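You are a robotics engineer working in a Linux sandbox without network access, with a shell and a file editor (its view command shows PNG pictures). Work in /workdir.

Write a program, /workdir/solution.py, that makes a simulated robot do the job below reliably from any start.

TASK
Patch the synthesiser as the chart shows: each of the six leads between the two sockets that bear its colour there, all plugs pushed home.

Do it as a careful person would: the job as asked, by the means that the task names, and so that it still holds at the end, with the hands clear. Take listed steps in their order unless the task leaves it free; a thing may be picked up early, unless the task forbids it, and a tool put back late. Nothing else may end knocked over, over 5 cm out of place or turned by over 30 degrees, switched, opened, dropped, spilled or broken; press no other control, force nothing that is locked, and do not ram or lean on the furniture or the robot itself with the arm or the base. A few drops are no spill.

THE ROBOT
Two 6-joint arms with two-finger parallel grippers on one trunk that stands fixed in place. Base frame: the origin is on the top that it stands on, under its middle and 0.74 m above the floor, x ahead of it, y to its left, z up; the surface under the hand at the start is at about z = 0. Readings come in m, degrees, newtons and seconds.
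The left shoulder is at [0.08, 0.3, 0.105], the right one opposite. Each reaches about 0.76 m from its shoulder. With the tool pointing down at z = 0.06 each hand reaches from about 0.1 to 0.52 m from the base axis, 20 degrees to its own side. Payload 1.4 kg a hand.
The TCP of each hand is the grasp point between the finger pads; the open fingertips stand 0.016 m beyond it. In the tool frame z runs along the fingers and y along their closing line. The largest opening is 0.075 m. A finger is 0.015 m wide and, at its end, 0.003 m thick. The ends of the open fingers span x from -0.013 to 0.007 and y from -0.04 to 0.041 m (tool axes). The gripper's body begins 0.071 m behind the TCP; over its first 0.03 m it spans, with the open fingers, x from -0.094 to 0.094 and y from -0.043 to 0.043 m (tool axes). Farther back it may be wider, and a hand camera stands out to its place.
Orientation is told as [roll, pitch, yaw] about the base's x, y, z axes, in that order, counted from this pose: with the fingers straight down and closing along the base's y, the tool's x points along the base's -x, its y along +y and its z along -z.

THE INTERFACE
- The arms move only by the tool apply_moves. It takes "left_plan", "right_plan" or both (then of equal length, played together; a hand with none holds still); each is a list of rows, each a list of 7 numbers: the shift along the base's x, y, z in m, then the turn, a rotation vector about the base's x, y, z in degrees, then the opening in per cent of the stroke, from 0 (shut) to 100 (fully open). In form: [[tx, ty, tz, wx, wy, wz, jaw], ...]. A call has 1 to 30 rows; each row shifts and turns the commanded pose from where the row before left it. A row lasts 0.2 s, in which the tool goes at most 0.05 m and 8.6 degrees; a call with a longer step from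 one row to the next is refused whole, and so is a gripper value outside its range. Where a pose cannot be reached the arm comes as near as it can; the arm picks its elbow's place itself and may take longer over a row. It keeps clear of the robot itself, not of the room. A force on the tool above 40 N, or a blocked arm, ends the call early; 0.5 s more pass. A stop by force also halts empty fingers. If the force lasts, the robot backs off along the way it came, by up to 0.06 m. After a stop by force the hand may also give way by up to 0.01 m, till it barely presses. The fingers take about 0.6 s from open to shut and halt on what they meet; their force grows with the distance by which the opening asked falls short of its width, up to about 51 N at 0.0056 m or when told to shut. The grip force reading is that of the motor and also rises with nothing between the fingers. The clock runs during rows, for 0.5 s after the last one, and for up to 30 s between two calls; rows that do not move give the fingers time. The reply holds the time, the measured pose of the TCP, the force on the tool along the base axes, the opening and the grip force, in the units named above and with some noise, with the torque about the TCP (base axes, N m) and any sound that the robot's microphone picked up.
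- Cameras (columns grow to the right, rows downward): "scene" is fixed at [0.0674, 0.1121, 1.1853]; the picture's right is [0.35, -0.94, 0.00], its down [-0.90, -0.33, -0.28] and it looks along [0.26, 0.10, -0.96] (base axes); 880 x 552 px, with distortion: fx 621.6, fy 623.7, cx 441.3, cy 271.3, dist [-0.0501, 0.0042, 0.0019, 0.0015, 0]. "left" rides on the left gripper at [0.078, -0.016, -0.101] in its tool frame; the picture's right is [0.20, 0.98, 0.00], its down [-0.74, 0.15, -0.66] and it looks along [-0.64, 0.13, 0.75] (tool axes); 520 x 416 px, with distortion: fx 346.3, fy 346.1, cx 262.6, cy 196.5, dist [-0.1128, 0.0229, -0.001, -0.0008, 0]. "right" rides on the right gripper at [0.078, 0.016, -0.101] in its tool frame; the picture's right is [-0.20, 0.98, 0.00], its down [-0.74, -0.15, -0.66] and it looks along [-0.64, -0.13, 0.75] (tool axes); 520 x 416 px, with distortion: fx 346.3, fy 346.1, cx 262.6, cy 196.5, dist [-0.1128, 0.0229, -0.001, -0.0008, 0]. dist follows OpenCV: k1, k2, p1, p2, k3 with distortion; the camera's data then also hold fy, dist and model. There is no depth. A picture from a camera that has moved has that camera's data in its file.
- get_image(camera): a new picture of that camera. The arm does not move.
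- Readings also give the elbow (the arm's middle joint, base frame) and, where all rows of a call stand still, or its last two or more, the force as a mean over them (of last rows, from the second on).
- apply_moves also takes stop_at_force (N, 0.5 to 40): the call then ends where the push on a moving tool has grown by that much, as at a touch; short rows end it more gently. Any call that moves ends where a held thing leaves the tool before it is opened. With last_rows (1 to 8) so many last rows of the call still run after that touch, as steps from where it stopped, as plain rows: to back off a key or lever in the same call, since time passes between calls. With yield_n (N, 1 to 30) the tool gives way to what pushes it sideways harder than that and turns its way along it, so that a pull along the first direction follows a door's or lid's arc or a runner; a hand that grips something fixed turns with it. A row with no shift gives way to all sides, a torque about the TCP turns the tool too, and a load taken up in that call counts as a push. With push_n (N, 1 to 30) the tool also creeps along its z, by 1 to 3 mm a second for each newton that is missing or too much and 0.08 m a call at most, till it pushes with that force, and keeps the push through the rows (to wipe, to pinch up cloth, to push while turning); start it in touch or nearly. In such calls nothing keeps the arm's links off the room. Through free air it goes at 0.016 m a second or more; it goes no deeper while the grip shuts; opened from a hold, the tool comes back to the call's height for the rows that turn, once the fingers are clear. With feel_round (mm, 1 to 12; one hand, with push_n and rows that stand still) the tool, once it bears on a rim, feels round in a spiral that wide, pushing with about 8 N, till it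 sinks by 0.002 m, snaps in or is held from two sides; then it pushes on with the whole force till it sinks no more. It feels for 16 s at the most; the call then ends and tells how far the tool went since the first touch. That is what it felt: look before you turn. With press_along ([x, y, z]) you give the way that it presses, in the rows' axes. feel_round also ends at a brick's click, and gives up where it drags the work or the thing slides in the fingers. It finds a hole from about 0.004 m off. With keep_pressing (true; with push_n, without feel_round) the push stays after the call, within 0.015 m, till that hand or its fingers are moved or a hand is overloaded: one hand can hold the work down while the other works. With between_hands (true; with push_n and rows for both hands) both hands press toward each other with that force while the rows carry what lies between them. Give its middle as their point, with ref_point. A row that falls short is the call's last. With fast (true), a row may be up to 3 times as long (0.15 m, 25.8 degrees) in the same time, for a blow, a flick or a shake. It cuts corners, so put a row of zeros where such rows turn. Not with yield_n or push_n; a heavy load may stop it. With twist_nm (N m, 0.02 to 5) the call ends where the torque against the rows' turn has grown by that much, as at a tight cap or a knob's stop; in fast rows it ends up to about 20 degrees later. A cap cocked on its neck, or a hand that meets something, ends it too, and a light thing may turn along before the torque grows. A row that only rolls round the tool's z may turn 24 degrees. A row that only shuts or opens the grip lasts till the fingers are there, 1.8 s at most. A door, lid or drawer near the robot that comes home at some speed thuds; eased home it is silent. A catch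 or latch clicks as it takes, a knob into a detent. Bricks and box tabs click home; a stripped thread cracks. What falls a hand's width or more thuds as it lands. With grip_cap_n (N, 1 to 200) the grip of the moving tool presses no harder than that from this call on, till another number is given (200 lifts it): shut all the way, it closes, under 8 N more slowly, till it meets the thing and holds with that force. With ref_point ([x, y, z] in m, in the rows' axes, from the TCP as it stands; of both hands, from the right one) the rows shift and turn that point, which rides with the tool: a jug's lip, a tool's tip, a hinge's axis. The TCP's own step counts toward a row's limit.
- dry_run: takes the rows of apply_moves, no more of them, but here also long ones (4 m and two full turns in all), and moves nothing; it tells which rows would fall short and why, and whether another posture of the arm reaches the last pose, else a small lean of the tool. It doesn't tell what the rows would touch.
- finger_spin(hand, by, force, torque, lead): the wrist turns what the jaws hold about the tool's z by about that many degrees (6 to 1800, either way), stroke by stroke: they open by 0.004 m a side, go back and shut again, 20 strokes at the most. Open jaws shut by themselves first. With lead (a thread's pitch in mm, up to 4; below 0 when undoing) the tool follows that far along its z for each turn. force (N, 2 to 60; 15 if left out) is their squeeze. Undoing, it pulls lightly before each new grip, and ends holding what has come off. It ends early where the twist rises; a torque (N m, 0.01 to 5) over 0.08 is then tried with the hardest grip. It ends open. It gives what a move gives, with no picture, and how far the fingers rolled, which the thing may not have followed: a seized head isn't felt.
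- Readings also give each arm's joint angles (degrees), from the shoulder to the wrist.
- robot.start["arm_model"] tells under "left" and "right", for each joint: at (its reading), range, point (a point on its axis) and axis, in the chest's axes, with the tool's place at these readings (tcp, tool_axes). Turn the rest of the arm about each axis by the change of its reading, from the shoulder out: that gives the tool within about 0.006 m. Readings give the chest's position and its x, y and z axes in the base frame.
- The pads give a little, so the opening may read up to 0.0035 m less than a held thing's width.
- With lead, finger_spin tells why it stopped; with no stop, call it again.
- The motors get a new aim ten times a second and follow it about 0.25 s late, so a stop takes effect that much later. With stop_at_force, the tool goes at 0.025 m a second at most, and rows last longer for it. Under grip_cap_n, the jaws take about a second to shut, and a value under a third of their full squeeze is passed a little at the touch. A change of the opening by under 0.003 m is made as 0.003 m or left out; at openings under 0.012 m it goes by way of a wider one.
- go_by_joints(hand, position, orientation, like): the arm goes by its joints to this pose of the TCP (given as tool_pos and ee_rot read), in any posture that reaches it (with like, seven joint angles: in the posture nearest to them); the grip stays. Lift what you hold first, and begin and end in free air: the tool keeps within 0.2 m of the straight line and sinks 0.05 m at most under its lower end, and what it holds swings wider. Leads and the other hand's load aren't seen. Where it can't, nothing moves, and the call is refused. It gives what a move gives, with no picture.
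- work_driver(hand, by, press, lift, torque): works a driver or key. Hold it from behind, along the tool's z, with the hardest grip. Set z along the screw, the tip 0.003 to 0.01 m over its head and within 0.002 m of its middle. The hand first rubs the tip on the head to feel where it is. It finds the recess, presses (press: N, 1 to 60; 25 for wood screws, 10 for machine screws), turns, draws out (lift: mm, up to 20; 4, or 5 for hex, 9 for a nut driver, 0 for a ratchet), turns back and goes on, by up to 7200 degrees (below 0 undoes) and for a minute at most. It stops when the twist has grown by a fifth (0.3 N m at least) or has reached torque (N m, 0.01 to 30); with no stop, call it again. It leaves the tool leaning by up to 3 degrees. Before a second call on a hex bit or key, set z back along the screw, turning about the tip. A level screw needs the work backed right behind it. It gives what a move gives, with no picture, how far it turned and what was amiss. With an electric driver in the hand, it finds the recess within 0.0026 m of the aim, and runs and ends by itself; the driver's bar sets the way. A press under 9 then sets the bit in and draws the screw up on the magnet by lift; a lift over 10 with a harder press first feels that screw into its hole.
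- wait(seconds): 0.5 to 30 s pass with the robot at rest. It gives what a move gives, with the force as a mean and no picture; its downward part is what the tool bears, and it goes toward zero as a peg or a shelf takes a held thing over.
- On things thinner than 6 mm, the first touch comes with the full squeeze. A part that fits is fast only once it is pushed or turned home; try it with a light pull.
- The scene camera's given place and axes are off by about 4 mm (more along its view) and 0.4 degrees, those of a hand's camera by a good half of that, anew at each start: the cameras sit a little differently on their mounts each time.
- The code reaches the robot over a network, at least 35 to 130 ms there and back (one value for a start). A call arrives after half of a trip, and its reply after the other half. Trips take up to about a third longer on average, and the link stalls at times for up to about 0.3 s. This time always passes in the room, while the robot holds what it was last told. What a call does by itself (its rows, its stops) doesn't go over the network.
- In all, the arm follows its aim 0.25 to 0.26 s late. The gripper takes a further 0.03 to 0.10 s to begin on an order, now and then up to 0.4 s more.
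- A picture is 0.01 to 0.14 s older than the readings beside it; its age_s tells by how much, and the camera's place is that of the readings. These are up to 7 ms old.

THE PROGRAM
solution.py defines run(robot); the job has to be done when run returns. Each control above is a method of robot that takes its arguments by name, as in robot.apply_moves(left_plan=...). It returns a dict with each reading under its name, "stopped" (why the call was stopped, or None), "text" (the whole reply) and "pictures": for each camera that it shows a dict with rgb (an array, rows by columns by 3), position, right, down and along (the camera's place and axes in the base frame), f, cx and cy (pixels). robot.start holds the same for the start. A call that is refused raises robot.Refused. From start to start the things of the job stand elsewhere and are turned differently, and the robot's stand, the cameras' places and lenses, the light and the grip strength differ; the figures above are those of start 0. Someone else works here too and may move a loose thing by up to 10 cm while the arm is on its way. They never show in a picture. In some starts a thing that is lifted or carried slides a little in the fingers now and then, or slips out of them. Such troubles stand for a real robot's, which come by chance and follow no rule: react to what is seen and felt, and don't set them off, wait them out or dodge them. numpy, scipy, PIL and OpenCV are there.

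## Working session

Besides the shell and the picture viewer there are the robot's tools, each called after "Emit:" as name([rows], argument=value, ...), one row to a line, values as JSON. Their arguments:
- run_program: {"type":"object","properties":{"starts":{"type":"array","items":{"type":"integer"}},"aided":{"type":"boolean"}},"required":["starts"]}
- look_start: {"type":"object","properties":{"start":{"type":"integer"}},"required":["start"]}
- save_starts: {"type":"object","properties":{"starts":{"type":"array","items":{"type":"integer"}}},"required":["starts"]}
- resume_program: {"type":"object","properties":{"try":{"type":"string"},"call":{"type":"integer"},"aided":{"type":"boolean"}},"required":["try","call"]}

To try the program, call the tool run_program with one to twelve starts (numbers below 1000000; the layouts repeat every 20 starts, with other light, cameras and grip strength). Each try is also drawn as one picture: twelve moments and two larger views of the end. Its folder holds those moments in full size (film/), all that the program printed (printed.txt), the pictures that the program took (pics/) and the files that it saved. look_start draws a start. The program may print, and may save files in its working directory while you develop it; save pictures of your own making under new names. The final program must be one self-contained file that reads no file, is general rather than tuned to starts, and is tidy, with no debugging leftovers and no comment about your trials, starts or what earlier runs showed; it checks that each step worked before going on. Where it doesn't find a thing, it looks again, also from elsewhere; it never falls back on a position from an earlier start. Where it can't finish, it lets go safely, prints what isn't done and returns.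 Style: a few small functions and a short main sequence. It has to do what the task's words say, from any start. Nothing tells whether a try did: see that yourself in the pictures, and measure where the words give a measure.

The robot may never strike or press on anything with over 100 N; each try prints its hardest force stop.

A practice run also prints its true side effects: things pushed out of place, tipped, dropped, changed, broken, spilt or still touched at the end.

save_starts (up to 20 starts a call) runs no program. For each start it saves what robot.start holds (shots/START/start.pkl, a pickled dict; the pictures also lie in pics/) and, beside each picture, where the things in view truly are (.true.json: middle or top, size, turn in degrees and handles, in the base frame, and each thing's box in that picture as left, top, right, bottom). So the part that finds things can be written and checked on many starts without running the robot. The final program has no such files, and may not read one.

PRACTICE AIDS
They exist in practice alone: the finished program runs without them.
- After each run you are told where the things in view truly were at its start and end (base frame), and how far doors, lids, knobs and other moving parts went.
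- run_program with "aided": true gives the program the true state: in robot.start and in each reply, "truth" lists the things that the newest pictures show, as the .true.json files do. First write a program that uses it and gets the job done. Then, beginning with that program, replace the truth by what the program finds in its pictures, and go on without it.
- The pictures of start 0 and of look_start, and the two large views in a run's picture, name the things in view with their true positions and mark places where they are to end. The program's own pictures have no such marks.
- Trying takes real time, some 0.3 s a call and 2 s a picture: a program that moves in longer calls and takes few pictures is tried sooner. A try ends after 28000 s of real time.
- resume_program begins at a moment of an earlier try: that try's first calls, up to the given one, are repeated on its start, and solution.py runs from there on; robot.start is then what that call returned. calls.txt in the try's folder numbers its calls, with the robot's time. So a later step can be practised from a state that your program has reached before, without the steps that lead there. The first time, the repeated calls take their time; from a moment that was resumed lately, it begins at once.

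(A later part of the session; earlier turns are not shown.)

```bash
cd /workdir && cat p3_plan.py
```

```text
# Grips: the angle from the fingers to the plug, and the pads' place along the plug.
UPRIGHT, BY_PIN = (16, 0.001), (122, 0.021)
BODY_GRIPS = [(angle, -0.002) for angle in (30, 45, 60, 70, 80, 90, 100, -30, -45, -55, -65, -75)]
PIN_GRIPS = [(angle, 0.021) for angle in (114, 122, 130)]
CARRY_GRIPS = [(sign * angle, -0.002) for sign in (1, -1) for angle in range(45, 136, 15)]
OPEN, HOVER, SWING, TETHER = 0.026, 0.04, 32, 0.22
TOUCH, PUSH, PULL, STIFFNESS = 14, 19, -10, 750          # newtons, and the arm's newtons per metre
ROCKING = np.interp(range(30), (1, 3, 8, 15, 24, 29), (0, 5, -7.5, 10, -12.5, 0))
SEATING = (4, 0, -4, 0)
POSTS = ((0, 0, 0.06, 0.4), (0.06, 0.3, 0.07, 0.17), (0.06, -0.3, 0.07, 0.17))          # x, y, radius, height
LAYING_SPOTS = [(-0.13, y) for y in np.arange(-0.24, 0.25, 0.04)] + list(
    itertools.product((-0.08, -0.04, 0, 0.04), (-0.29, -0.25, -0.21, 0.21, 0.25, 0.29)))
ATTITUDES = Rotation.random(12000, random_state=0).as_matrix()
MEETING_SPOTS = np.array(list(itertools.product((0.2, 0.25, 0.3, 0.35), np.arange(-0.1, 0.36, 0.05), (0.17, 0.22, 0.26, 0.3))))


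def cheapest(plans):
    """The best of these plans, each a tuple that begins with its cost."""
    return min(plans, key=lambda plan: plan[0], default=(np.inf, None))


def fixtures(synth, loose=()):
    """Points on the case, its knobs and plugs, the chart, the robot's own posts and these loose plugs."""
    top = np.array([[x, y, 0] for x in np.linspace(*CASE[:, 0], 18) for y in np.linspace(*CASE[:, 1], 31)])
    rim = top[(top[:, :2] == CASE[:, None]).any((0, 2))]
    knobs = [ring(KNOB_TOP, 0, 0.012) + socket_place(column, 0) * Y + KNOB_X * X for column in range(COLUMNS)]
    plugs = [ring(z, 0, radius) + socket_place(*socket) for socket in synth.plugged
             for z, radius in ((0.012, 0.007), (0.024, 0.007), (0.04, 0.003))]
    chart = [CHART_FOOT + CHART_UP * up + Y * y for up in np.arange(0, 0.3, 0.03) for y in np.arange(-0.26, 0.27, 0.04)]
    posts = [ring(z, 0, radius) + [x, y, 0] for x, y, radius, height in POSTS for z in np.arange(height, 0, -0.04)]
    return np.concatenate([synth.point(np.concatenate([rim, rim - 0.025 * Z, *knobs, *plugs, chart])), *posts,
                           *(part for plug in loose for part in plug.parts())])


def clearance(synth, things, p, R, opening):
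    """How far the gripper stays off these points and, but for its fingertips, off the ground."""
    x, y, z = ((things - p) @ R).T
    back, front, thickness = (np.interp(-z, -FINGER[:, 0, 2], a) for a in (*FINGER[:, :, 0].T, FINGER[:, 0, 1]))
    solids = ([back - x, x - front, abs(y) - opening / 2 - thickness, z - 0.004, -0.085 - z],
              [-0.094 - x, x - 0.02, abs(y) - 0.043, z + 0.068, -0.2 - z],
              [-x, x - 0.1, abs(y) - 0.04, z + 0.1, -0.15 - z])
    outline = p + np.concatenate([BODY, finger_points(opening)[:, 1:].reshape(-1, 3)]) @ R.T
    return min(*(np.max(sides, axis=0).min() for sides in solids), (outline[:, 2] - synth.ground(outline)).min())


def risk(arm, synth, things, poses, opening):
    """0 for poses well in reach and clear of things, more near the limits, infinite beyond them."""
    slack = min(arm.slack(*pose) for pose in poses)
    gap = min(clearance(synth, things, *pose, opening) for pose in poses) if slack > 2 else 0
    if gap < 0.002:
        return np.inf
    return max(0, 1 - slack / 8) + 2 * max(0, 1 - gap / 0.012)


def gripping(middle, axes, grip, back=0.0, swing=0.0):
    """The pose that grips a plug with these axes so, or stands back and swings away from it."""
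    R = axes @ turn(-Y * (grip[0] + swing))
    return middle + axes[..., 2] * grip[1] - R[..., 2] * back, R


def from_above(plug, grip, lean=0):
    """The axes of a lying plug for a hand that takes it from above, leaning sideways."""
    return frame(plug.axis, turn(plug.axis * lean) @ Z * np.sign(grip[0]))


def first_look(arm, synth, things, middle, axes, grip):
    """A pose that sees the plug from another side than the grip does, as broadside as may be."""
    plans = []
    for swing, lean in ((-SWING, 0), (SWING, 0), (0, -30), (0, 30), (-20, 0), (20, 0), (0, 0)):
        pose = gripping(middle, axes @ turn(Z * lean), grip, HOVER, swing)
        sight = unit(middle - arm.camera_pose(*pose)[0])
        plans.append((risk(arm, synth, things, [pose], OPEN) + abs(sight @ axes[:, 2]) - np.hypot(swing, lean) / 15, pose))
    return cheapest(plans)[1]


def picks(arm, synth, things, plug, grips):
    """The ways to take a lying plug with one of these grips as (cost, grip, lean), best first."""
    found = []
    for grip, lean in itertools.product(grips, (0, -12, 12, -24, 24)):
        poses = [gripping(plug.middle, from_above(plug, grip, lean), grip, back) for back in (0, HOVER)]
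        slant = (np.degrees(np.arccos(-poses[0][1][2, 2])) / 50) ** 2
        missed = sum(max(0, 2 - np.linalg.norm(turn_vector(poses[0][1] @ R.T)) / 15)
                     for p, R in arm.misses if distance(p, poses[0][0]) < 0.03)
        cost = risk(arm, synth, things, poses, OPEN) + slant + missed + (lean / 20) ** 2 + 0.2 * (grip[0] < 0)
        found.append((cost, grip, lean))
    return sorted(pick for pick in found if pick[0] < np.inf)


def best_pick(arms, synth, things, plug):
    """The best way to take a plug for plugging in, by its body with the left hand or by its pin with the right."""
    left, right = arms
    plans = [(cost, left, *way) for cost, *way in picks(left, synth, things, plug, BODY_GRIPS)]
    plans += [(cost + 6 * abs(plug.axis[2]), right, *way) for cost, *way in picks(right, synth, things, plug, PIN_GRIPS)]
    return cheapest(plans)


def crowd(plug, others):
    """The pair that this plug makes with its nearest neighbour, or None if it lies free."""
    if isinstance(plug, Pair):
        return plug
    gap, other = cheapest((distance(plug.middle, other.middle), other) for other in others)
    return Pair((plug.middle + other.middle) / 2, np.cross(Z, other.middle - plug.middle)) if gap < 0.03 else None


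def laying_places(left, synth, other_end, tied, taken):
    """How a plug may lie for the left hand to take, its lead drawn out behind it, as (cost, plug)."""
    things, places = fixtures(synth), []
    for x, y in LAYING_SPOTS:
        spot = synth.point(np.array([x, y, 0])) * [1, 1, 0] + Z * (BOARD_Z + PLUG_HALF)
        span = distance(spot, other_end)
        cost = 10 * abs(span - 0.2) + 100 * tied * max(0, span - TETHER) + sum(3 * (distance(spot, at) < 0.07) for at in taken)
        for swing in (0, -40, 40, -80, 80):
            plug = Plug(spot, heading(bearing(spot - other_end) + swing))
            places.append((cost + abs(swing) / 60 + cheapest(picks(left, synth, things, plug, BODY_GRIPS[2::3]))[0], plug))
    return [place for place in places if place[0] < np.inf]


def best_place(arm, synth, places, grip):
    """The pose at which a hand with this grip best lets go of a plug, and its cost."""
    things, dip, plans = fixtures(synth), max(0, 60 - abs(grip[0])), []
    for cost, place in places:
        plug = place.moved(Z * PIN_TIP * np.sin(np.radians(dip)), 0, dip)
        poses = [gripping(plug.middle, from_above(plug, grip), grip, back) for back in (0, HOVER)]
        plans.append((cost + min(risk(arm, synth, things, poses, OPEN), 20), poses[0]))
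    return cheapest(plans)


def best_ferry(arms, synth, things, plug, places):
    """The best way to take a plug so as to move it to one of these places: (cost, arm, grip, lean)."""
    return cheapest((cost + best_place(arm, synth, places, grip)[0], arm, grip, lean)
                    for arm in arms for cost, grip, lean in picks(arm, synth, things, plug, CARRY_GRIPS)[:8])


def meeting(arms, synth, spot, grips, other_end, tied):
    """The best way for the hands to share a plug at this spot: its cost and the plug's axes for each of them."""
    axes = np.concatenate([np.stack([ATTITUDES, ATTITUDES @ turn(Z * roll)], 1) for roll in (90, -90)])
    cost = np.zeros(len(axes))
    for i, grip in enumerate(grips):
        fingers = axes[:, i] @ turn(-Y * grip[0])[:, 2]
        likely = (fingers[:, 2] < 0.2) & (fingers @ arms[i].outward(spot) > 0.15)
        axes, cost = axes[likely], cost[likely]
    stances = [[(0, 0), (HOVER, swing)] if swing else [(0, 0)] for swing in (SWING * (grips[0] == UPRIGHT), -SWING)]
    for i, (arm, grip) in enumerate(zip(arms, grips)):
        slack = np.min([arm.slack(*gripping(spot, axes[:, i], grip, *stance)) for stance in stances[i]], axis=0)
        axes, cost = axes[slack > 4], (cost + 2 * np.maximum(0, 1 - slack / 16))[slack > 4]
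    for i, grip in enumerate(grips):
        for stance in stances[i]:
            p, R = gripping(spot, axes[:, i], grip, *stance)
            outline = p[:, None] + np.r_[BODY, [-HAND]] @ R.swapaxes(1, 2)
            cost += 50 * synth.intrusion(outline).max(1)
    span = np.linalg.norm(spot - 0.04 * axes[:, 0, :, 2] - other_end, axis=1)
    cost += 4 * span + (60 if tied else 10) * np.maximum(0, span - TETHER)
    return (cost.min(), dict(zip(arms, axes[cost.argmin()]))) if len(cost) else (np.inf, None)


def best_meetings(arms, synth, stages, other_end, tied):
    """A spot where the hands can share a plug with each of these pairs of grips, and how they do."""
    plans = []
    for spot in sorted(MEETING_SPOTS, key=lambda spot: distance(spot[:2], other_end[:2]))[:72]:
        costs, ways = zip(*(meeting(arms, synth, spot, grips, other_end, tied) for grips in stages))
        plans.append((sum(costs), spot, ways))
    cost, *plan = cheapest(plans)
    if cost == np.inf:
        raise Trouble("the hands cannot meet")
    return plan


def push_axes(arm, synth, held, socket):
    """The tool's axes that hold the plug square over this socket, with room to push, rock and see it."""
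    things, target, plans = fixtures(synth), synth.socket(socket), []
    for swing in range(-90, 91, 15):
        R = frame(-synth.axes[:, 2], turn(Z * swing) @ -arm.outward(target)) @ turn(-Y * held.angle())
        poses = [(target + Z * z - R @ held.tip, R) for z in (-0.014, 0.015, 0.045)]
        room = min(arm.slack(target - Z * (PUSH / STIFFNESS + 0.01) - tilted @ held.tip, tilted)
                   for tilted in (R @ turn(Y * tilt) for tilt in (-6, 6)))
        sight = np.linspace(target, arm.camera_pose(*poses[1])[0], 20)[:13, :2]
        hidden = sum(max(0, 2 - np.linalg.norm(sight - synth.socket(other)[:2], axis=1).min() / 0.01) for other in synth.plugged)
        plans.append((risk(arm, synth, things, poses, 0.022) + max(0, 1 - room / 2) + hidden + (swing / 60) ** 2, R))
    cost, R = cheapest(plans)
    if cost == np.inf:
        raise Trouble("the socket is out of reach")
    return R


def work_order(leads):
    """The leads' colours from the far rows to the near ones, so that plugs do not hide empty sockets."""
    def hidden(order):
        return sum((column, row + 1) in leads[earlier]
                   for earlier, later in itertools.combinations(order, 2) for column, row in leads[later])

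    return min(itertools.permutations(sorted(leads, key=lambda colour: sum(row for _, row in leads[colour]))), key=hidden)


def route(synth, sockets, lying):
    """A lead's sockets in the order of work, and the side (1 is left) on which its second plug is to wait.

    That plug needs slack to lie flat on the board, so the first socket has to be near that side."""
    side = np.sign(synth.local(lying)[1])
    if max(socket_place(*socket)[1] * side for socket in sockets) < 0:
        side = -side
    return sorted(sockets, key=lambda socket: -socket_place(*socket)[1] * side), side
```

```bash
cd /workdir && cat p4_job.py
```

```text
# Where the cameras go to see the grid and the chart, from the grid's middle, and the wrist's roll there.
GRID_VIEWS = {"left": [((-0.06, 0.05, 0.33), 100), ((-0.05, 0.1, 0.22), 100), ((-0.1, -0.02, 0.22), 50),
                       ((-0.13, 0.03, 0.2), None), ((-0.1, 0.08, 0.22), -50), ((-0.04, -0.08, 0.22), -100),
                       ((-0.05, 0.04, 0.26), -100), ((-0.1, 0, 0.35), -100), ((-0.1, 0, 0.3), 60)],
              "right": [((-0.05, -0.17, 0.3), 100), ((-0.1, -0.16, 0.22), 50), ((0, -0.22, 0.2), None),
                        ((-0.1, -0.02, 0.28), None), ((-0.02, -0.17, 0.22), -50), ((-0.08, -0.16, 0.27), -100),
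                        ((-0.12, -0.1, 0.3), 100),
                        ((-0.05, -0.12, 0.3), -100)]}
CHART_VIEWS = [((-0.14, 0.02, 0.27), None), ((-0.12, -0.08, 0.3), None), ((-0.12, 0.1, 0.3), None),
               ((-0.12, 0.1, 0.3), 60), ((-0.12, -0.06, 0.3), -60), ((-0.16, 0.05, 0.33), None)]
CHECK_VIEWS = [((-0.2, 0, 0.24), None), ((-0.17, 0.14, 0.24), None), ((-0.17, -0.14, 0.24), None),
               ((-0.05, 0.22, 0.24), 60), ((-0.05, -0.22, 0.24), -60), ((-0.12, 0, 0.3), 100)]
# Where the pin is set down, one try after another, in millimetres from the socket's middle along the tool's x and y.
TRIES = [(1.5, 0), (0.5, 0), (2.5, 0), (-1, 0), (0.5, 1.5), (0.5, -1.5), (4, 0), (-2.5, 0)]


class OutOfReach(Trouble):
    """A loose plug cannot be found or got at."""


def snapped(text):
    return "snap" in text


def holds(arm):
    """Whether the opening tells of a plug's pin or body, whichever the hand has gripped."""
    least, most = (0.0012, 0.005) if arm.hold and arm.hold[1] > BODY_HALF else (0.009, 0.017)
    return arm.opening == 0 and least < arm.width < most


class Patcher:
    """Both arms at work on the synthesiser."""

    def __init__(self, robot):
        self.synth = Synth(np.array([0.33, 0.19, PANEL_Z]))
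        self.left, self.right = self.arms = Arm(robot, "left", self.synth), Arm(robot, "right", self.synth)
        self.last_seen = {}              # colour: where its loose end is thought to be
        self.grasps = {}                 # socket: the left hand's pose at its plug, in the synthesiser's axes
        self.redo = set()                # sockets whose plugs are to be pulled out and put in again

    def rest(self, arm):
        side = np.sign(arm.foot[1])
        p = np.array([0.22, 0.45 * side, 0.22])
        if distance(arm.true_pose()[0], p) > 0.05:
            arm.travel(p, turn(Z * 45 * side) @ turn(-Y * 30) @ TOOL_DOWN)

    def use(self, arm):
        self.rest(self.right if arm is self.left else self.left)

    def look_at(self, arm, target, eye, roll=None):
        self.use(arm)
        things, arm.opening = fixtures(self.synth), STROKE
        for lift in np.arange(0, 0.2, 0.03):
            p, R = arm.view_pose(eye + Z * lift, target, roll)
            if p[2] > self.synth.ground(p) + 0.07 and clearance(self.synth, things, p, R, STROKE) > 0.025:
                break
        with suppress(Trouble):          # any pose near the wanted one gives a view
            arm.travel(p, R)
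        return arm.look()

    def survey(self, arm, wanted):
        """Calibrate this arm on the socket grid."""
        synth = self.synth
        for eye, roll in GRID_VIEWS[arm.name] * 2:
            view = self.look_at(arm, synth.origin - Y * 0.03 * (arm is self.right), synth.origin + eye, roll)
            sighting = sight_grid(view, synth.origin, not synth.sightings)
            if sighting:
                if not synth.sightings:
                    synth.origin = np.r_[(view.place - sighting[0])[:2], PANEL_Z]
                synth.sightings.append((view, sighting))
                synth.calibrate(self.arms)
                wanted -= 1
                if not wanted:
                    return
        raise Trouble(f"the {arm.name} camera did not find the sockets")

    def chart(self):
        synth, tints = self.synth, {}
        for eye, roll in CHART_VIEWS * 2:
            target = synth.point(CHART_FOOT + CHART_UP * 0.19 + Y * eye[1] * 0.6)
            view = self.look_at(self.left, target, synth.origin + eye, roll)
            tints.update(chart_tints(view, synth))
            leads = pair_up(tints)
            if leads:
                synth.colours = list(leads)
                return leads
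        raise Trouble("the chart could not be read")

    def anchor(self, colour):
        """The socket that already holds a plug of this lead, or None."""
        return next((socket for socket, plugged in self.synth.plugged.items() if plugged == colour), None)

    def wants(self, colour):
        """How many plugs of this lead are still loose."""
        return 2 - list(self.synth.plugged.values()).count(colour)

    def other_end(self, colour):
        """Where this lead leaves its other plug, and whether that one is in a socket."""
        anchor = self.anchor(colour)
        return (self.synth.socket(anchor) + Z * 0.04, True) if anchor else (self.last_seen.get(colour), False)

    def search_spots(self, colour):
        """Where to look for a lead's loose plugs, the likeliest place first."""
        synth, hint, (other_end, tied) = self.synth, self.last_seen.get(colour), self.other_end(colour)
        spots = [np.array([0.43, -0.2, 0]), np.array([0.43, -0.42, 0])]
        spots += [synth.point(np.array([x, y, -PANEL_Z])) for x, y in
                  ((-0.05, 0.27), (-0.08, -0.25), (-0.1, 0), (0.05, 0), (0.08, -0.25), (0.08, 0.27))]
        spots += [np.array([0.25, -0.3, 0]), np.array([0.58, -0.3, 0])]
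        spots = [spot for spot in spots if not tied or distance(spot, other_end) < 0.3]
        return spots if hint is None else [hint] + sorted(spots, key=lambda spot: distance(spot, hint))

    def find(self, colour):
        """The loose plug of this lead that is best to take, and the other loose plugs round it."""
        synth = self.synth
        for way, spot in itertools.product((1, -1), self.search_spots(colour)):
            arm = self.left if distance(spot[:2], self.left.foot[:2]) < 0.5 and spot[1] > -0.15 else self.right
            roll = 100 * way * np.sign(arm.joints(*arm.true_pose())[5])
            view = self.look_at(arm, spot, spot * [1, 1, 0] + Z * 0.35, roll)
            seen = {lead: loose_plugs(view, lead, synth) for lead in synth.colours if self.wants(lead)}
            for lead, plugs in seen.items():
                if plugs and not self.anchor(lead):
                    self.last_seen.setdefault(lead, np.mean([plug.middle for plug in plugs], axis=0))
            around = {plug: [other for plugs in seen.values() for other in plugs if other is not plug] for plug in seen[colour]}
            for guess in sorted(around, key=lambda plug: best_pick(self.arms, synth, fixtures(synth, around[plug]), plug)[0]):
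                plug = self.measure(view, colour, guess)
                if plug:
                    twins = [twin for twin in seen[colour] if twin is not guess and not self.anchor(colour)]
                    self.last_seen[colour] = (twins + [plug])[0].middle
                    return plug, around[guess]
        raise OutOfReach("no loose plug of this lead was found")

    def measure(self, first, colour, plug):
        """The plug's pose, with its height and slope, from a further view at a slant; None if no two views agree."""
        arm, synth = first.arm, self.synth

        def worth(side):
            eye = arm.camera_pose(*arm.view_pose(plug.middle + side * 0.17 + Z * 0.21, plug.middle))[0]
            ray = unit(eye - plug.middle)
            line = plug.middle + np.outer(np.arange(0.005, 0.1, 0.005), ray)
            hidden = (synth.ground(line - 0.01 * side) > line[:, 2] - 0.01).any() and plug.middle[2] < PANEL_Z
            return min(distance(ray, unit(first.place - plug.middle)), 0.6) - 0.4 * abs(ray @ plug.axis) - hidden

        sides = [turn(Z * swing) @ -arm.outward(plug.middle) for swing in (0, -45, 45, -90, 90)]
        for side in sorted(sides, key=worth, reverse=True)[:3]:
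            second = self.look_at(arm, plug.middle, plug.middle + side * 0.17 + Z * 0.21)
            anew = [other for other in loose_plugs(second, colour, synth) if distance(other.middle, plug.middle) < 0.028]
            better, match = max((fit_loose_plug([first, second], colour, synth, guess) for guess in [plug] + anew),
                                key=lambda fit: fit[1])
            if match > 0.5:
                return better
            if anew:
                first, plug = second, anew[0]
        return None

    def close_look(self, colour, plug, arm, giver, first):
        """The plug's pose put right from where this hand is. It lies, or `giver` holds it out."""
        view = arm.look()
        if giver:
            view.hide_fingers(*giver.true_pose(), giver.width)
            pivot = giver.true_pose()[1][:, 1]
            freedom = (pivot, pivot, (0.3, 2)) if first else (pivot, plug.axis, (1, 2))
        else:
            freedom = Z, Z, (0.2, 0.6) if first else (0.4, 0.6)
        plug, match = refit(view, colour, self.synth, plug, *freedom)
        if match < 0.35:
            raise Trouble("the plug is not where it should be")
        return plug

    def seize(self, colour, plug, arm, axes, grip, giver=None):
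        """Measure the plug from two sides, close by, till it is where it was expected, and grip it."""
        synth, things, planned = self.synth, fixtures(self.synth), plug
        further, deeper = 0.0, 0.0 if grip == UPRIGHT else 0.004 * np.sign(grip[0])
        for _ in range(3):
            pose = first_look(arm, synth, things, plug.middle, axes, grip)
            for looks in range(4):
                arm.go(*pose)
                expected, plug = plug, self.close_look(colour, plug, arm, giver, not looks)
                middle = plug.middle + plug.axis * further + (plug.axis - axes[:, 2]) * grip[1]
                aligned = frame(plug.axis, axes[:, 0])
                poses = [gripping(plug.middle, aligned, grip, way) for way in (-0.004, 0.02)]
                if all(arm.slack(*pose) > 1 and clearance(synth, things, *pose, OPEN) > 0 for pose in poses):
                    middle, axes = plug.middle + plug.axis * further, aligned
                strayed = not giver and distance(plug.axis, planned.axis) > 0.7
                if strayed or clearance(synth, things, *gripping(middle, axes, grip), OPEN) < 0:
                    raise Trouble("the plug does not lie as it seemed to")
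                pose = gripping(middle, axes, grip, 0.02)
                if looks and distance(plug.tip, expected.tip) < 0.005:
                    break
            arm.go(*gripping(middle, axes, grip, 0.008))
            arm.go(*gripping(middle - axes[:, 0] * deeper, axes, grip), 0.008)
            arm.hold = grip
            arm.grip(0)
            if holds(arm):
                return
            further += 0.003 * (grip[1] > BODY_HALF and arm.width > 0.005)
            self.withdraw(arm, 0.03)
            arm.grip(OPEN)
        raise Trouble(f"the {arm.name} hand did not get hold of the plug")

    def withdraw(self, arm, by, upward=0.0):
        """Let go and back off along the fingers."""
        arm.grip(0.021)
        p, R = arm.true_pose()
        arm.aim = arm.read
        arm.follow([arm.reachable(p + unit(Z * upward - R[:, 2]) * by * k, R) for k in (0.5, 1)], 0.02)

    def take(self, colour, plug, arm, grip, lean):
        """Grip a lying plug so and lift it; gives the arm."""
        self.use(arm)
        axes, arm.opening = from_above(plug, grip, lean), OPEN
        try:
            arm.travel(*first_look(arm, self.synth, fixtures(self.synth), plug.middle, axes, grip))
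            self.seize(colour, plug, arm, axes, grip)
        except Trouble:
            arm.misses.append(gripping(plug.middle, axes, grip))
            raise
        arm.lift(0.025)
        if not holds(arm):
            raise Trouble("the plug slipped out")
        return arm

    def places(self, colour):
        taken = [spot for lead, spot in self.last_seen.items() if lead != colour and self.wants(lead)]
        return laying_places(self.left, self.synth, *self.other_end(colour), taken)

    def lay(self, colour, arm):
        """Lay the plug in this hand on the board."""
        p, R = best_place(arm, self.synth, self.places(colour), arm.hold)[1]
        self.last_seen[colour] = p
        arm.travel(p + Z * 0.02, R)
        arm.go(*arm.reachable(p, R), 0.008)
        self.withdraw(arm, 0.04, 1)

    def spread(self, pair):
        """Part two plugs that lie side by side: set the fingertips on them, nearly shut, and open them."""
        cost, *pick = cheapest((cost, arm, *way) for arm in self.arms
                               for cost, *way in picks(arm, self.synth, fixtures(self.synth), pair, CARRY_GRIPS))
        if cost == np.inf:
            raise OutOfReach("neither hand can get at the plugs")
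        arm, grip, lean = pick
        self.use(arm)
        axes, arm.opening = from_above(pair, grip, lean), 0.008
        arm.travel(*gripping(pair.middle, axes, grip, 0.025))
        arm.go(*gripping(pair.middle, axes, grip), 0.008)
        arm.grip(0.05)
        arm.lift(0.03)

    def fetch(self, colour):
        """Pick up a loose plug of this lead, freeing it or moving it to a better place first; gives the arm."""
        synth = self.synth
        for moves in range(4):
            plug, others = self.find(colour)
            things, pair = fixtures(synth, others), crowd(plug, others)
            cost, *pick = best_pick(self.arms, synth, things, plug)
            if pair is plug or pair and cost > 3.5:
                self.spread(pair)
                continue
            ferry_cost, *ferry = (np.inf,) if cost < 3.5 + moves else best_ferry(self.arms, synth, things, plug, self.places(colour))
            if ferry_cost < 20:
                self.lay(colour, self.take(colour, plug, *ferry))
            elif cost < np.inf:
                return self.take(colour, plug, *pick)
            else:
                break
        raise OutOfReach("neither hand can get at the plug")

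    def hand_over(self, colour, giver, taker, spot, axes, grip):
        """Pass the plug at this spot; `axes` and `grip` tell for each hand how it is held."""
        p, R = first_look(taker, self.synth, fixtures(self.synth), spot, axes[taker], grip[taker])
        moves = [(giver, gripping(spot, axes[giver], grip[giver])), (taker, taker.reachable(p - R[:, 2] * 0.04, R))]
        if distance(taker.true_pose()[0], spot) < 0.12:
            moves.reverse()
        taker.opening = OPEN
        for arm, pose in moves:
            arm.travel(*pose)
        if not holds(giver):
            raise Trouble("the plug slipped out")
        plug = in_fingers(grip[giver], giver.width).carried(*giver.true_pose())
        self.seize(colour, plug, taker, axes[taker], grip[taker], giver)
        self.withdraw(giver, 0.08)

    def stand_up(self, colour, holder):
        """Have the left hand take the plug nearly in line with its fingers while the right one holds the pin."""
        stages = [(holder.hold, BY_PIN), (UPRIGHT, BY_PIN)] if holder is self.left else [(UPRIGHT, holder.hold)]
        spot, ways = best_meetings(self.arms, self.synth, stages, *self.other_end(colour))
        for grips, axes in zip(stages, ways):
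            taker = self.right if holder is self.left else self.left
            self.hand_over(colour, holder, taker, spot, axes, dict(zip(self.arms, grips)))
            holder = taker
        self.rest(self.right)

    def lay_tail(self, colour, socket, side):
        """Let the lead hang from the left hand and set its other plug down on this side of the synthesiser."""
        arm, target = self.left, self.synth.socket(socket)
        way = self.synth.axes @ unit([-0.25 - 3 * socket_place(*socket)[0], side, 0])
        spot = (target + way * 0.24) * [1, 1, 0] + Z * 0.2
        arm.travel(spot, frame(-Z, -arm.outward(spot)) @ turn(-Y * UPRIGHT[0]), 0.38)
        self.last_seen[colour] = (target + way * 0.18) * [1, 1, 0]

    def sight_tip(self, colour, held, on_panel=False):
        """The plug in the left fingers and the place of its pin's tip, by the panel's lettering."""
        view = self.left.look()
        if not holds(self.left):
            raise Trouble("the plug slipped out")
        self.synth.locate(view)
        held = held_plug(view, colour, self.synth, held, on_panel)
        return held, held.carried(*view.tool()).tip

    def steer(self, colour, held, target):
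        """Lower the pin to just over `target`, correcting the way by sight; gives the plug and its tip's height."""
        for height in (0.0055, 0.0035, 0.003, 0.003):
            held, tip = self.sight_tip(colour, held)
            level = self.tip_height(held) - (tip - target)[2]
            if distance(tip[:2], target[:2]) < 0.0007 and tip[2] < target[2] + 0.007:
                break
            self.left.shift(target + Z * height - tip)
        return held, level

    def tip_height(self, held):
        return held.carried(*self.left.true_pose()).tip[2]

    def press(self, held, force, tilts, done=snapped):
        """Push the pin down with this force, at one tilt after another, till `done`."""
        arm, load = self.left, force / STIFFNESS
        p, R = arm.true_pose(arm.aim)
        spot = (p + R @ held.tip)[:2]
        for tilt in tilts:
            tilted = R @ turn(Y * tilt)
            pose = np.r_[spot, self.tip_height(held) - load] - tilted @ held.tip, tilted
            if arm.slack(*pose) > 0:
                if done(arm.follow([pose], 0.004)):
                    return True
                load = np.clip(load + 0.5 * (force - arm.force[2]) / STIFFNESS, -0.02, 0.04)
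        return False

    def hover(self, colour, socket):
        """Bring the plug over the socket, making sure that the synthesiser is still there.

        Gives the plug in the fingers and the tool's axes."""
        arm, synth, held = self.left, self.synth, in_fingers(UPRIGHT, self.left.width)
        for height in (0.08, 0.13, 0.16):
            R = push_axes(arm, synth, held, socket)
            arm.travel(synth.socket(socket) + Z * 0.03 - R @ held.tip, R)
            view = arm.look()
            if synth.locate(view):
                return held_plug(view, colour, synth, held), R
            arm.travel(*arm.reachable(synth.socket(socket) + Z * height - R @ held.tip, R))
            synth.seek(arm.look())
        raise Trouble("the panel is not where it was")

    def push_home(self, colour, socket):
        """Set the pin in the socket and push till it snaps; False if it sticks. A miss shows where its tip truly is."""
        held, R = self.hover(colour, socket)
        arm, target = self.left, self.synth.socket(socket)
        for offset in TRIES:
            aim = target + (R @ np.r_[offset, 0] * [1, 1, 0]) / 1000
            arm.go(aim + Z * 0.009 - R @ held.tip, R, 0.008)
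            held, level = self.steer(colour, held, aim)
            home = self.press(held, TOUCH, [0])
            if not home and self.tip_height(held) > level - 0.0035:
                held = self.sight_tip(colour, held, on_panel=True)[0]
            elif home or self.press(held, PUSH, ROCKING):
                self.press(held, PUSH, SEATING, lambda _: False)          # it snaps a little short of its seat
                return True
            elif not self.press(held, PULL, ROCKING, lambda _: self.tip_height(held) > level + 0.003):
                return False
            arm.lift(0.018)
        raise Trouble("the pin did not go into the socket")

    def plug_in(self, colour, socket):
        """Push the plug in the left hand home and let go of it."""
        arm, synth = self.left, self.synth
        if not self.push_home(colour, socket):
            self.redo.add(socket)
        synth.plugged[socket] = colour
        arm.lift(-0.002)
        p, R = arm.true_pose()
        self.grasps[socket] = synth.local(p), synth.axes.T @ R
        self.withdraw(arm, 0.04, 1)

    def unplug(self, socket):
        """Take a plug as it was held when it went in, and pull it out."""
        arm, synth = self.left, self.synth
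        p, R = synth.point(self.grasps[socket][0]), synth.axes @ self.grasps[socket][1]
        self.use(arm)
        arm.opening = OPEN
        arm.travel(p + unit(Z - R[:, 2]) * 0.04, R)
        arm.go(p + unit(Z - R[:, 2]) * 0.01, R, 0.008)
        arm.go(p, R, 0.008)
        arm.hold = UPRIGHT
        arm.grip(0)
        held, level = in_fingers(UPRIGHT, arm.width), synth.socket(socket)[2]
        if holds(arm) and not self.press(held, PULL - 4, ROCKING, lambda _: self.tip_height(held) > level + 0.003):
            arm.lift(0)
            self.withdraw(arm, 0.04, 1)
            raise Trouble("the plug sticks in its socket")
        del synth.plugged[socket]
        self.redo.remove(socket)
        if not holds(arm):
            raise Trouble("the plug has come out of its socket")

    def set_down(self, colour):
        """Leave both hands empty; a plug that one of them still holds is laid on the board."""
        for arm, other in (self.arms[::-1], self.arms):
            if holds(arm) and not holds(other):
                with suppress(Trouble):
                    self.use(arm)
                with suppress(Trouble):
                    arm.lift(0.02)
                    self.lay(colour, arm)
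            if arm.opening == 0:
                with suppress(Trouble):
                    self.withdraw(arm, 0.04, 1)

    def patch(self, colour, sockets):
        """Put both plugs of a lead into their sockets."""
        for _ in range(8):
            redo = [socket for socket in sockets if socket in self.redo]
            if not redo and not self.wants(colour):
                return
            try:
                if redo:
                    self.unplug(redo[0])
                else:
                    self.stand_up(colour, self.fetch(colour))
                if not self.anchor(colour):
                    sockets, side = route(self.synth, sockets, self.last_seen[colour])
                    self.lay_tail(colour, sockets[0], side)
                self.plug_in(colour, next(socket for socket in sockets if socket not in self.synth.plugged))
            except Trouble as trouble:
                print(f"Lead between sockets {sockets[0]} and {sockets[1]}: {trouble}.")
                if isinstance(trouble, OutOfReach) and self.anchor(colour):
                    self.redo.add(self.anchor(colour))
                self.set_down(colour)

    def inspect(self):
        """Look over the panel from several sides; a plug that is not seen fully home is to be put in again."""
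        synth, unseen = self.synth, set(self.synth.plugged)
        for eye, roll in CHECK_VIEWS:
            view = self.look_at(self.left, synth.origin, synth.origin + eye, roll)
            if synth.locate(view) or synth.seek(view):
                unseen = {socket for socket in unseen if gap_under(view, synth, socket) > 0.0035}
            if not unseen:
                return
        self.redo |= unseen

    def unfinished(self, leads):
        return [socket for sockets in leads.values() for socket in sockets if socket in self.redo or socket not in self.synth.plugged]


def run(robot):
    job = Patcher(robot)
    try:
        job.survey(job.left, 7)
        job.synth.learn_panel(job.arms[:1])
        leads = job.chart()
        job.survey(job.right, 6)
        job.synth.learn_panel(job.arms)
        for _ in range(3):
            for colour in work_order(leads):
                job.patch(colour, leads[colour])
            job.inspect()
            if not job.unfinished(leads):
                break
        else:
            print(f"Not done: no plug is home in the sockets {job.unfinished(leads)}, given as (column, row).")
    except Trouble as trouble:
        print(f"Not done: {trouble}.")
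    for arm in job.arms:
        with suppress(Trouble):
            job.rest(arm)
```

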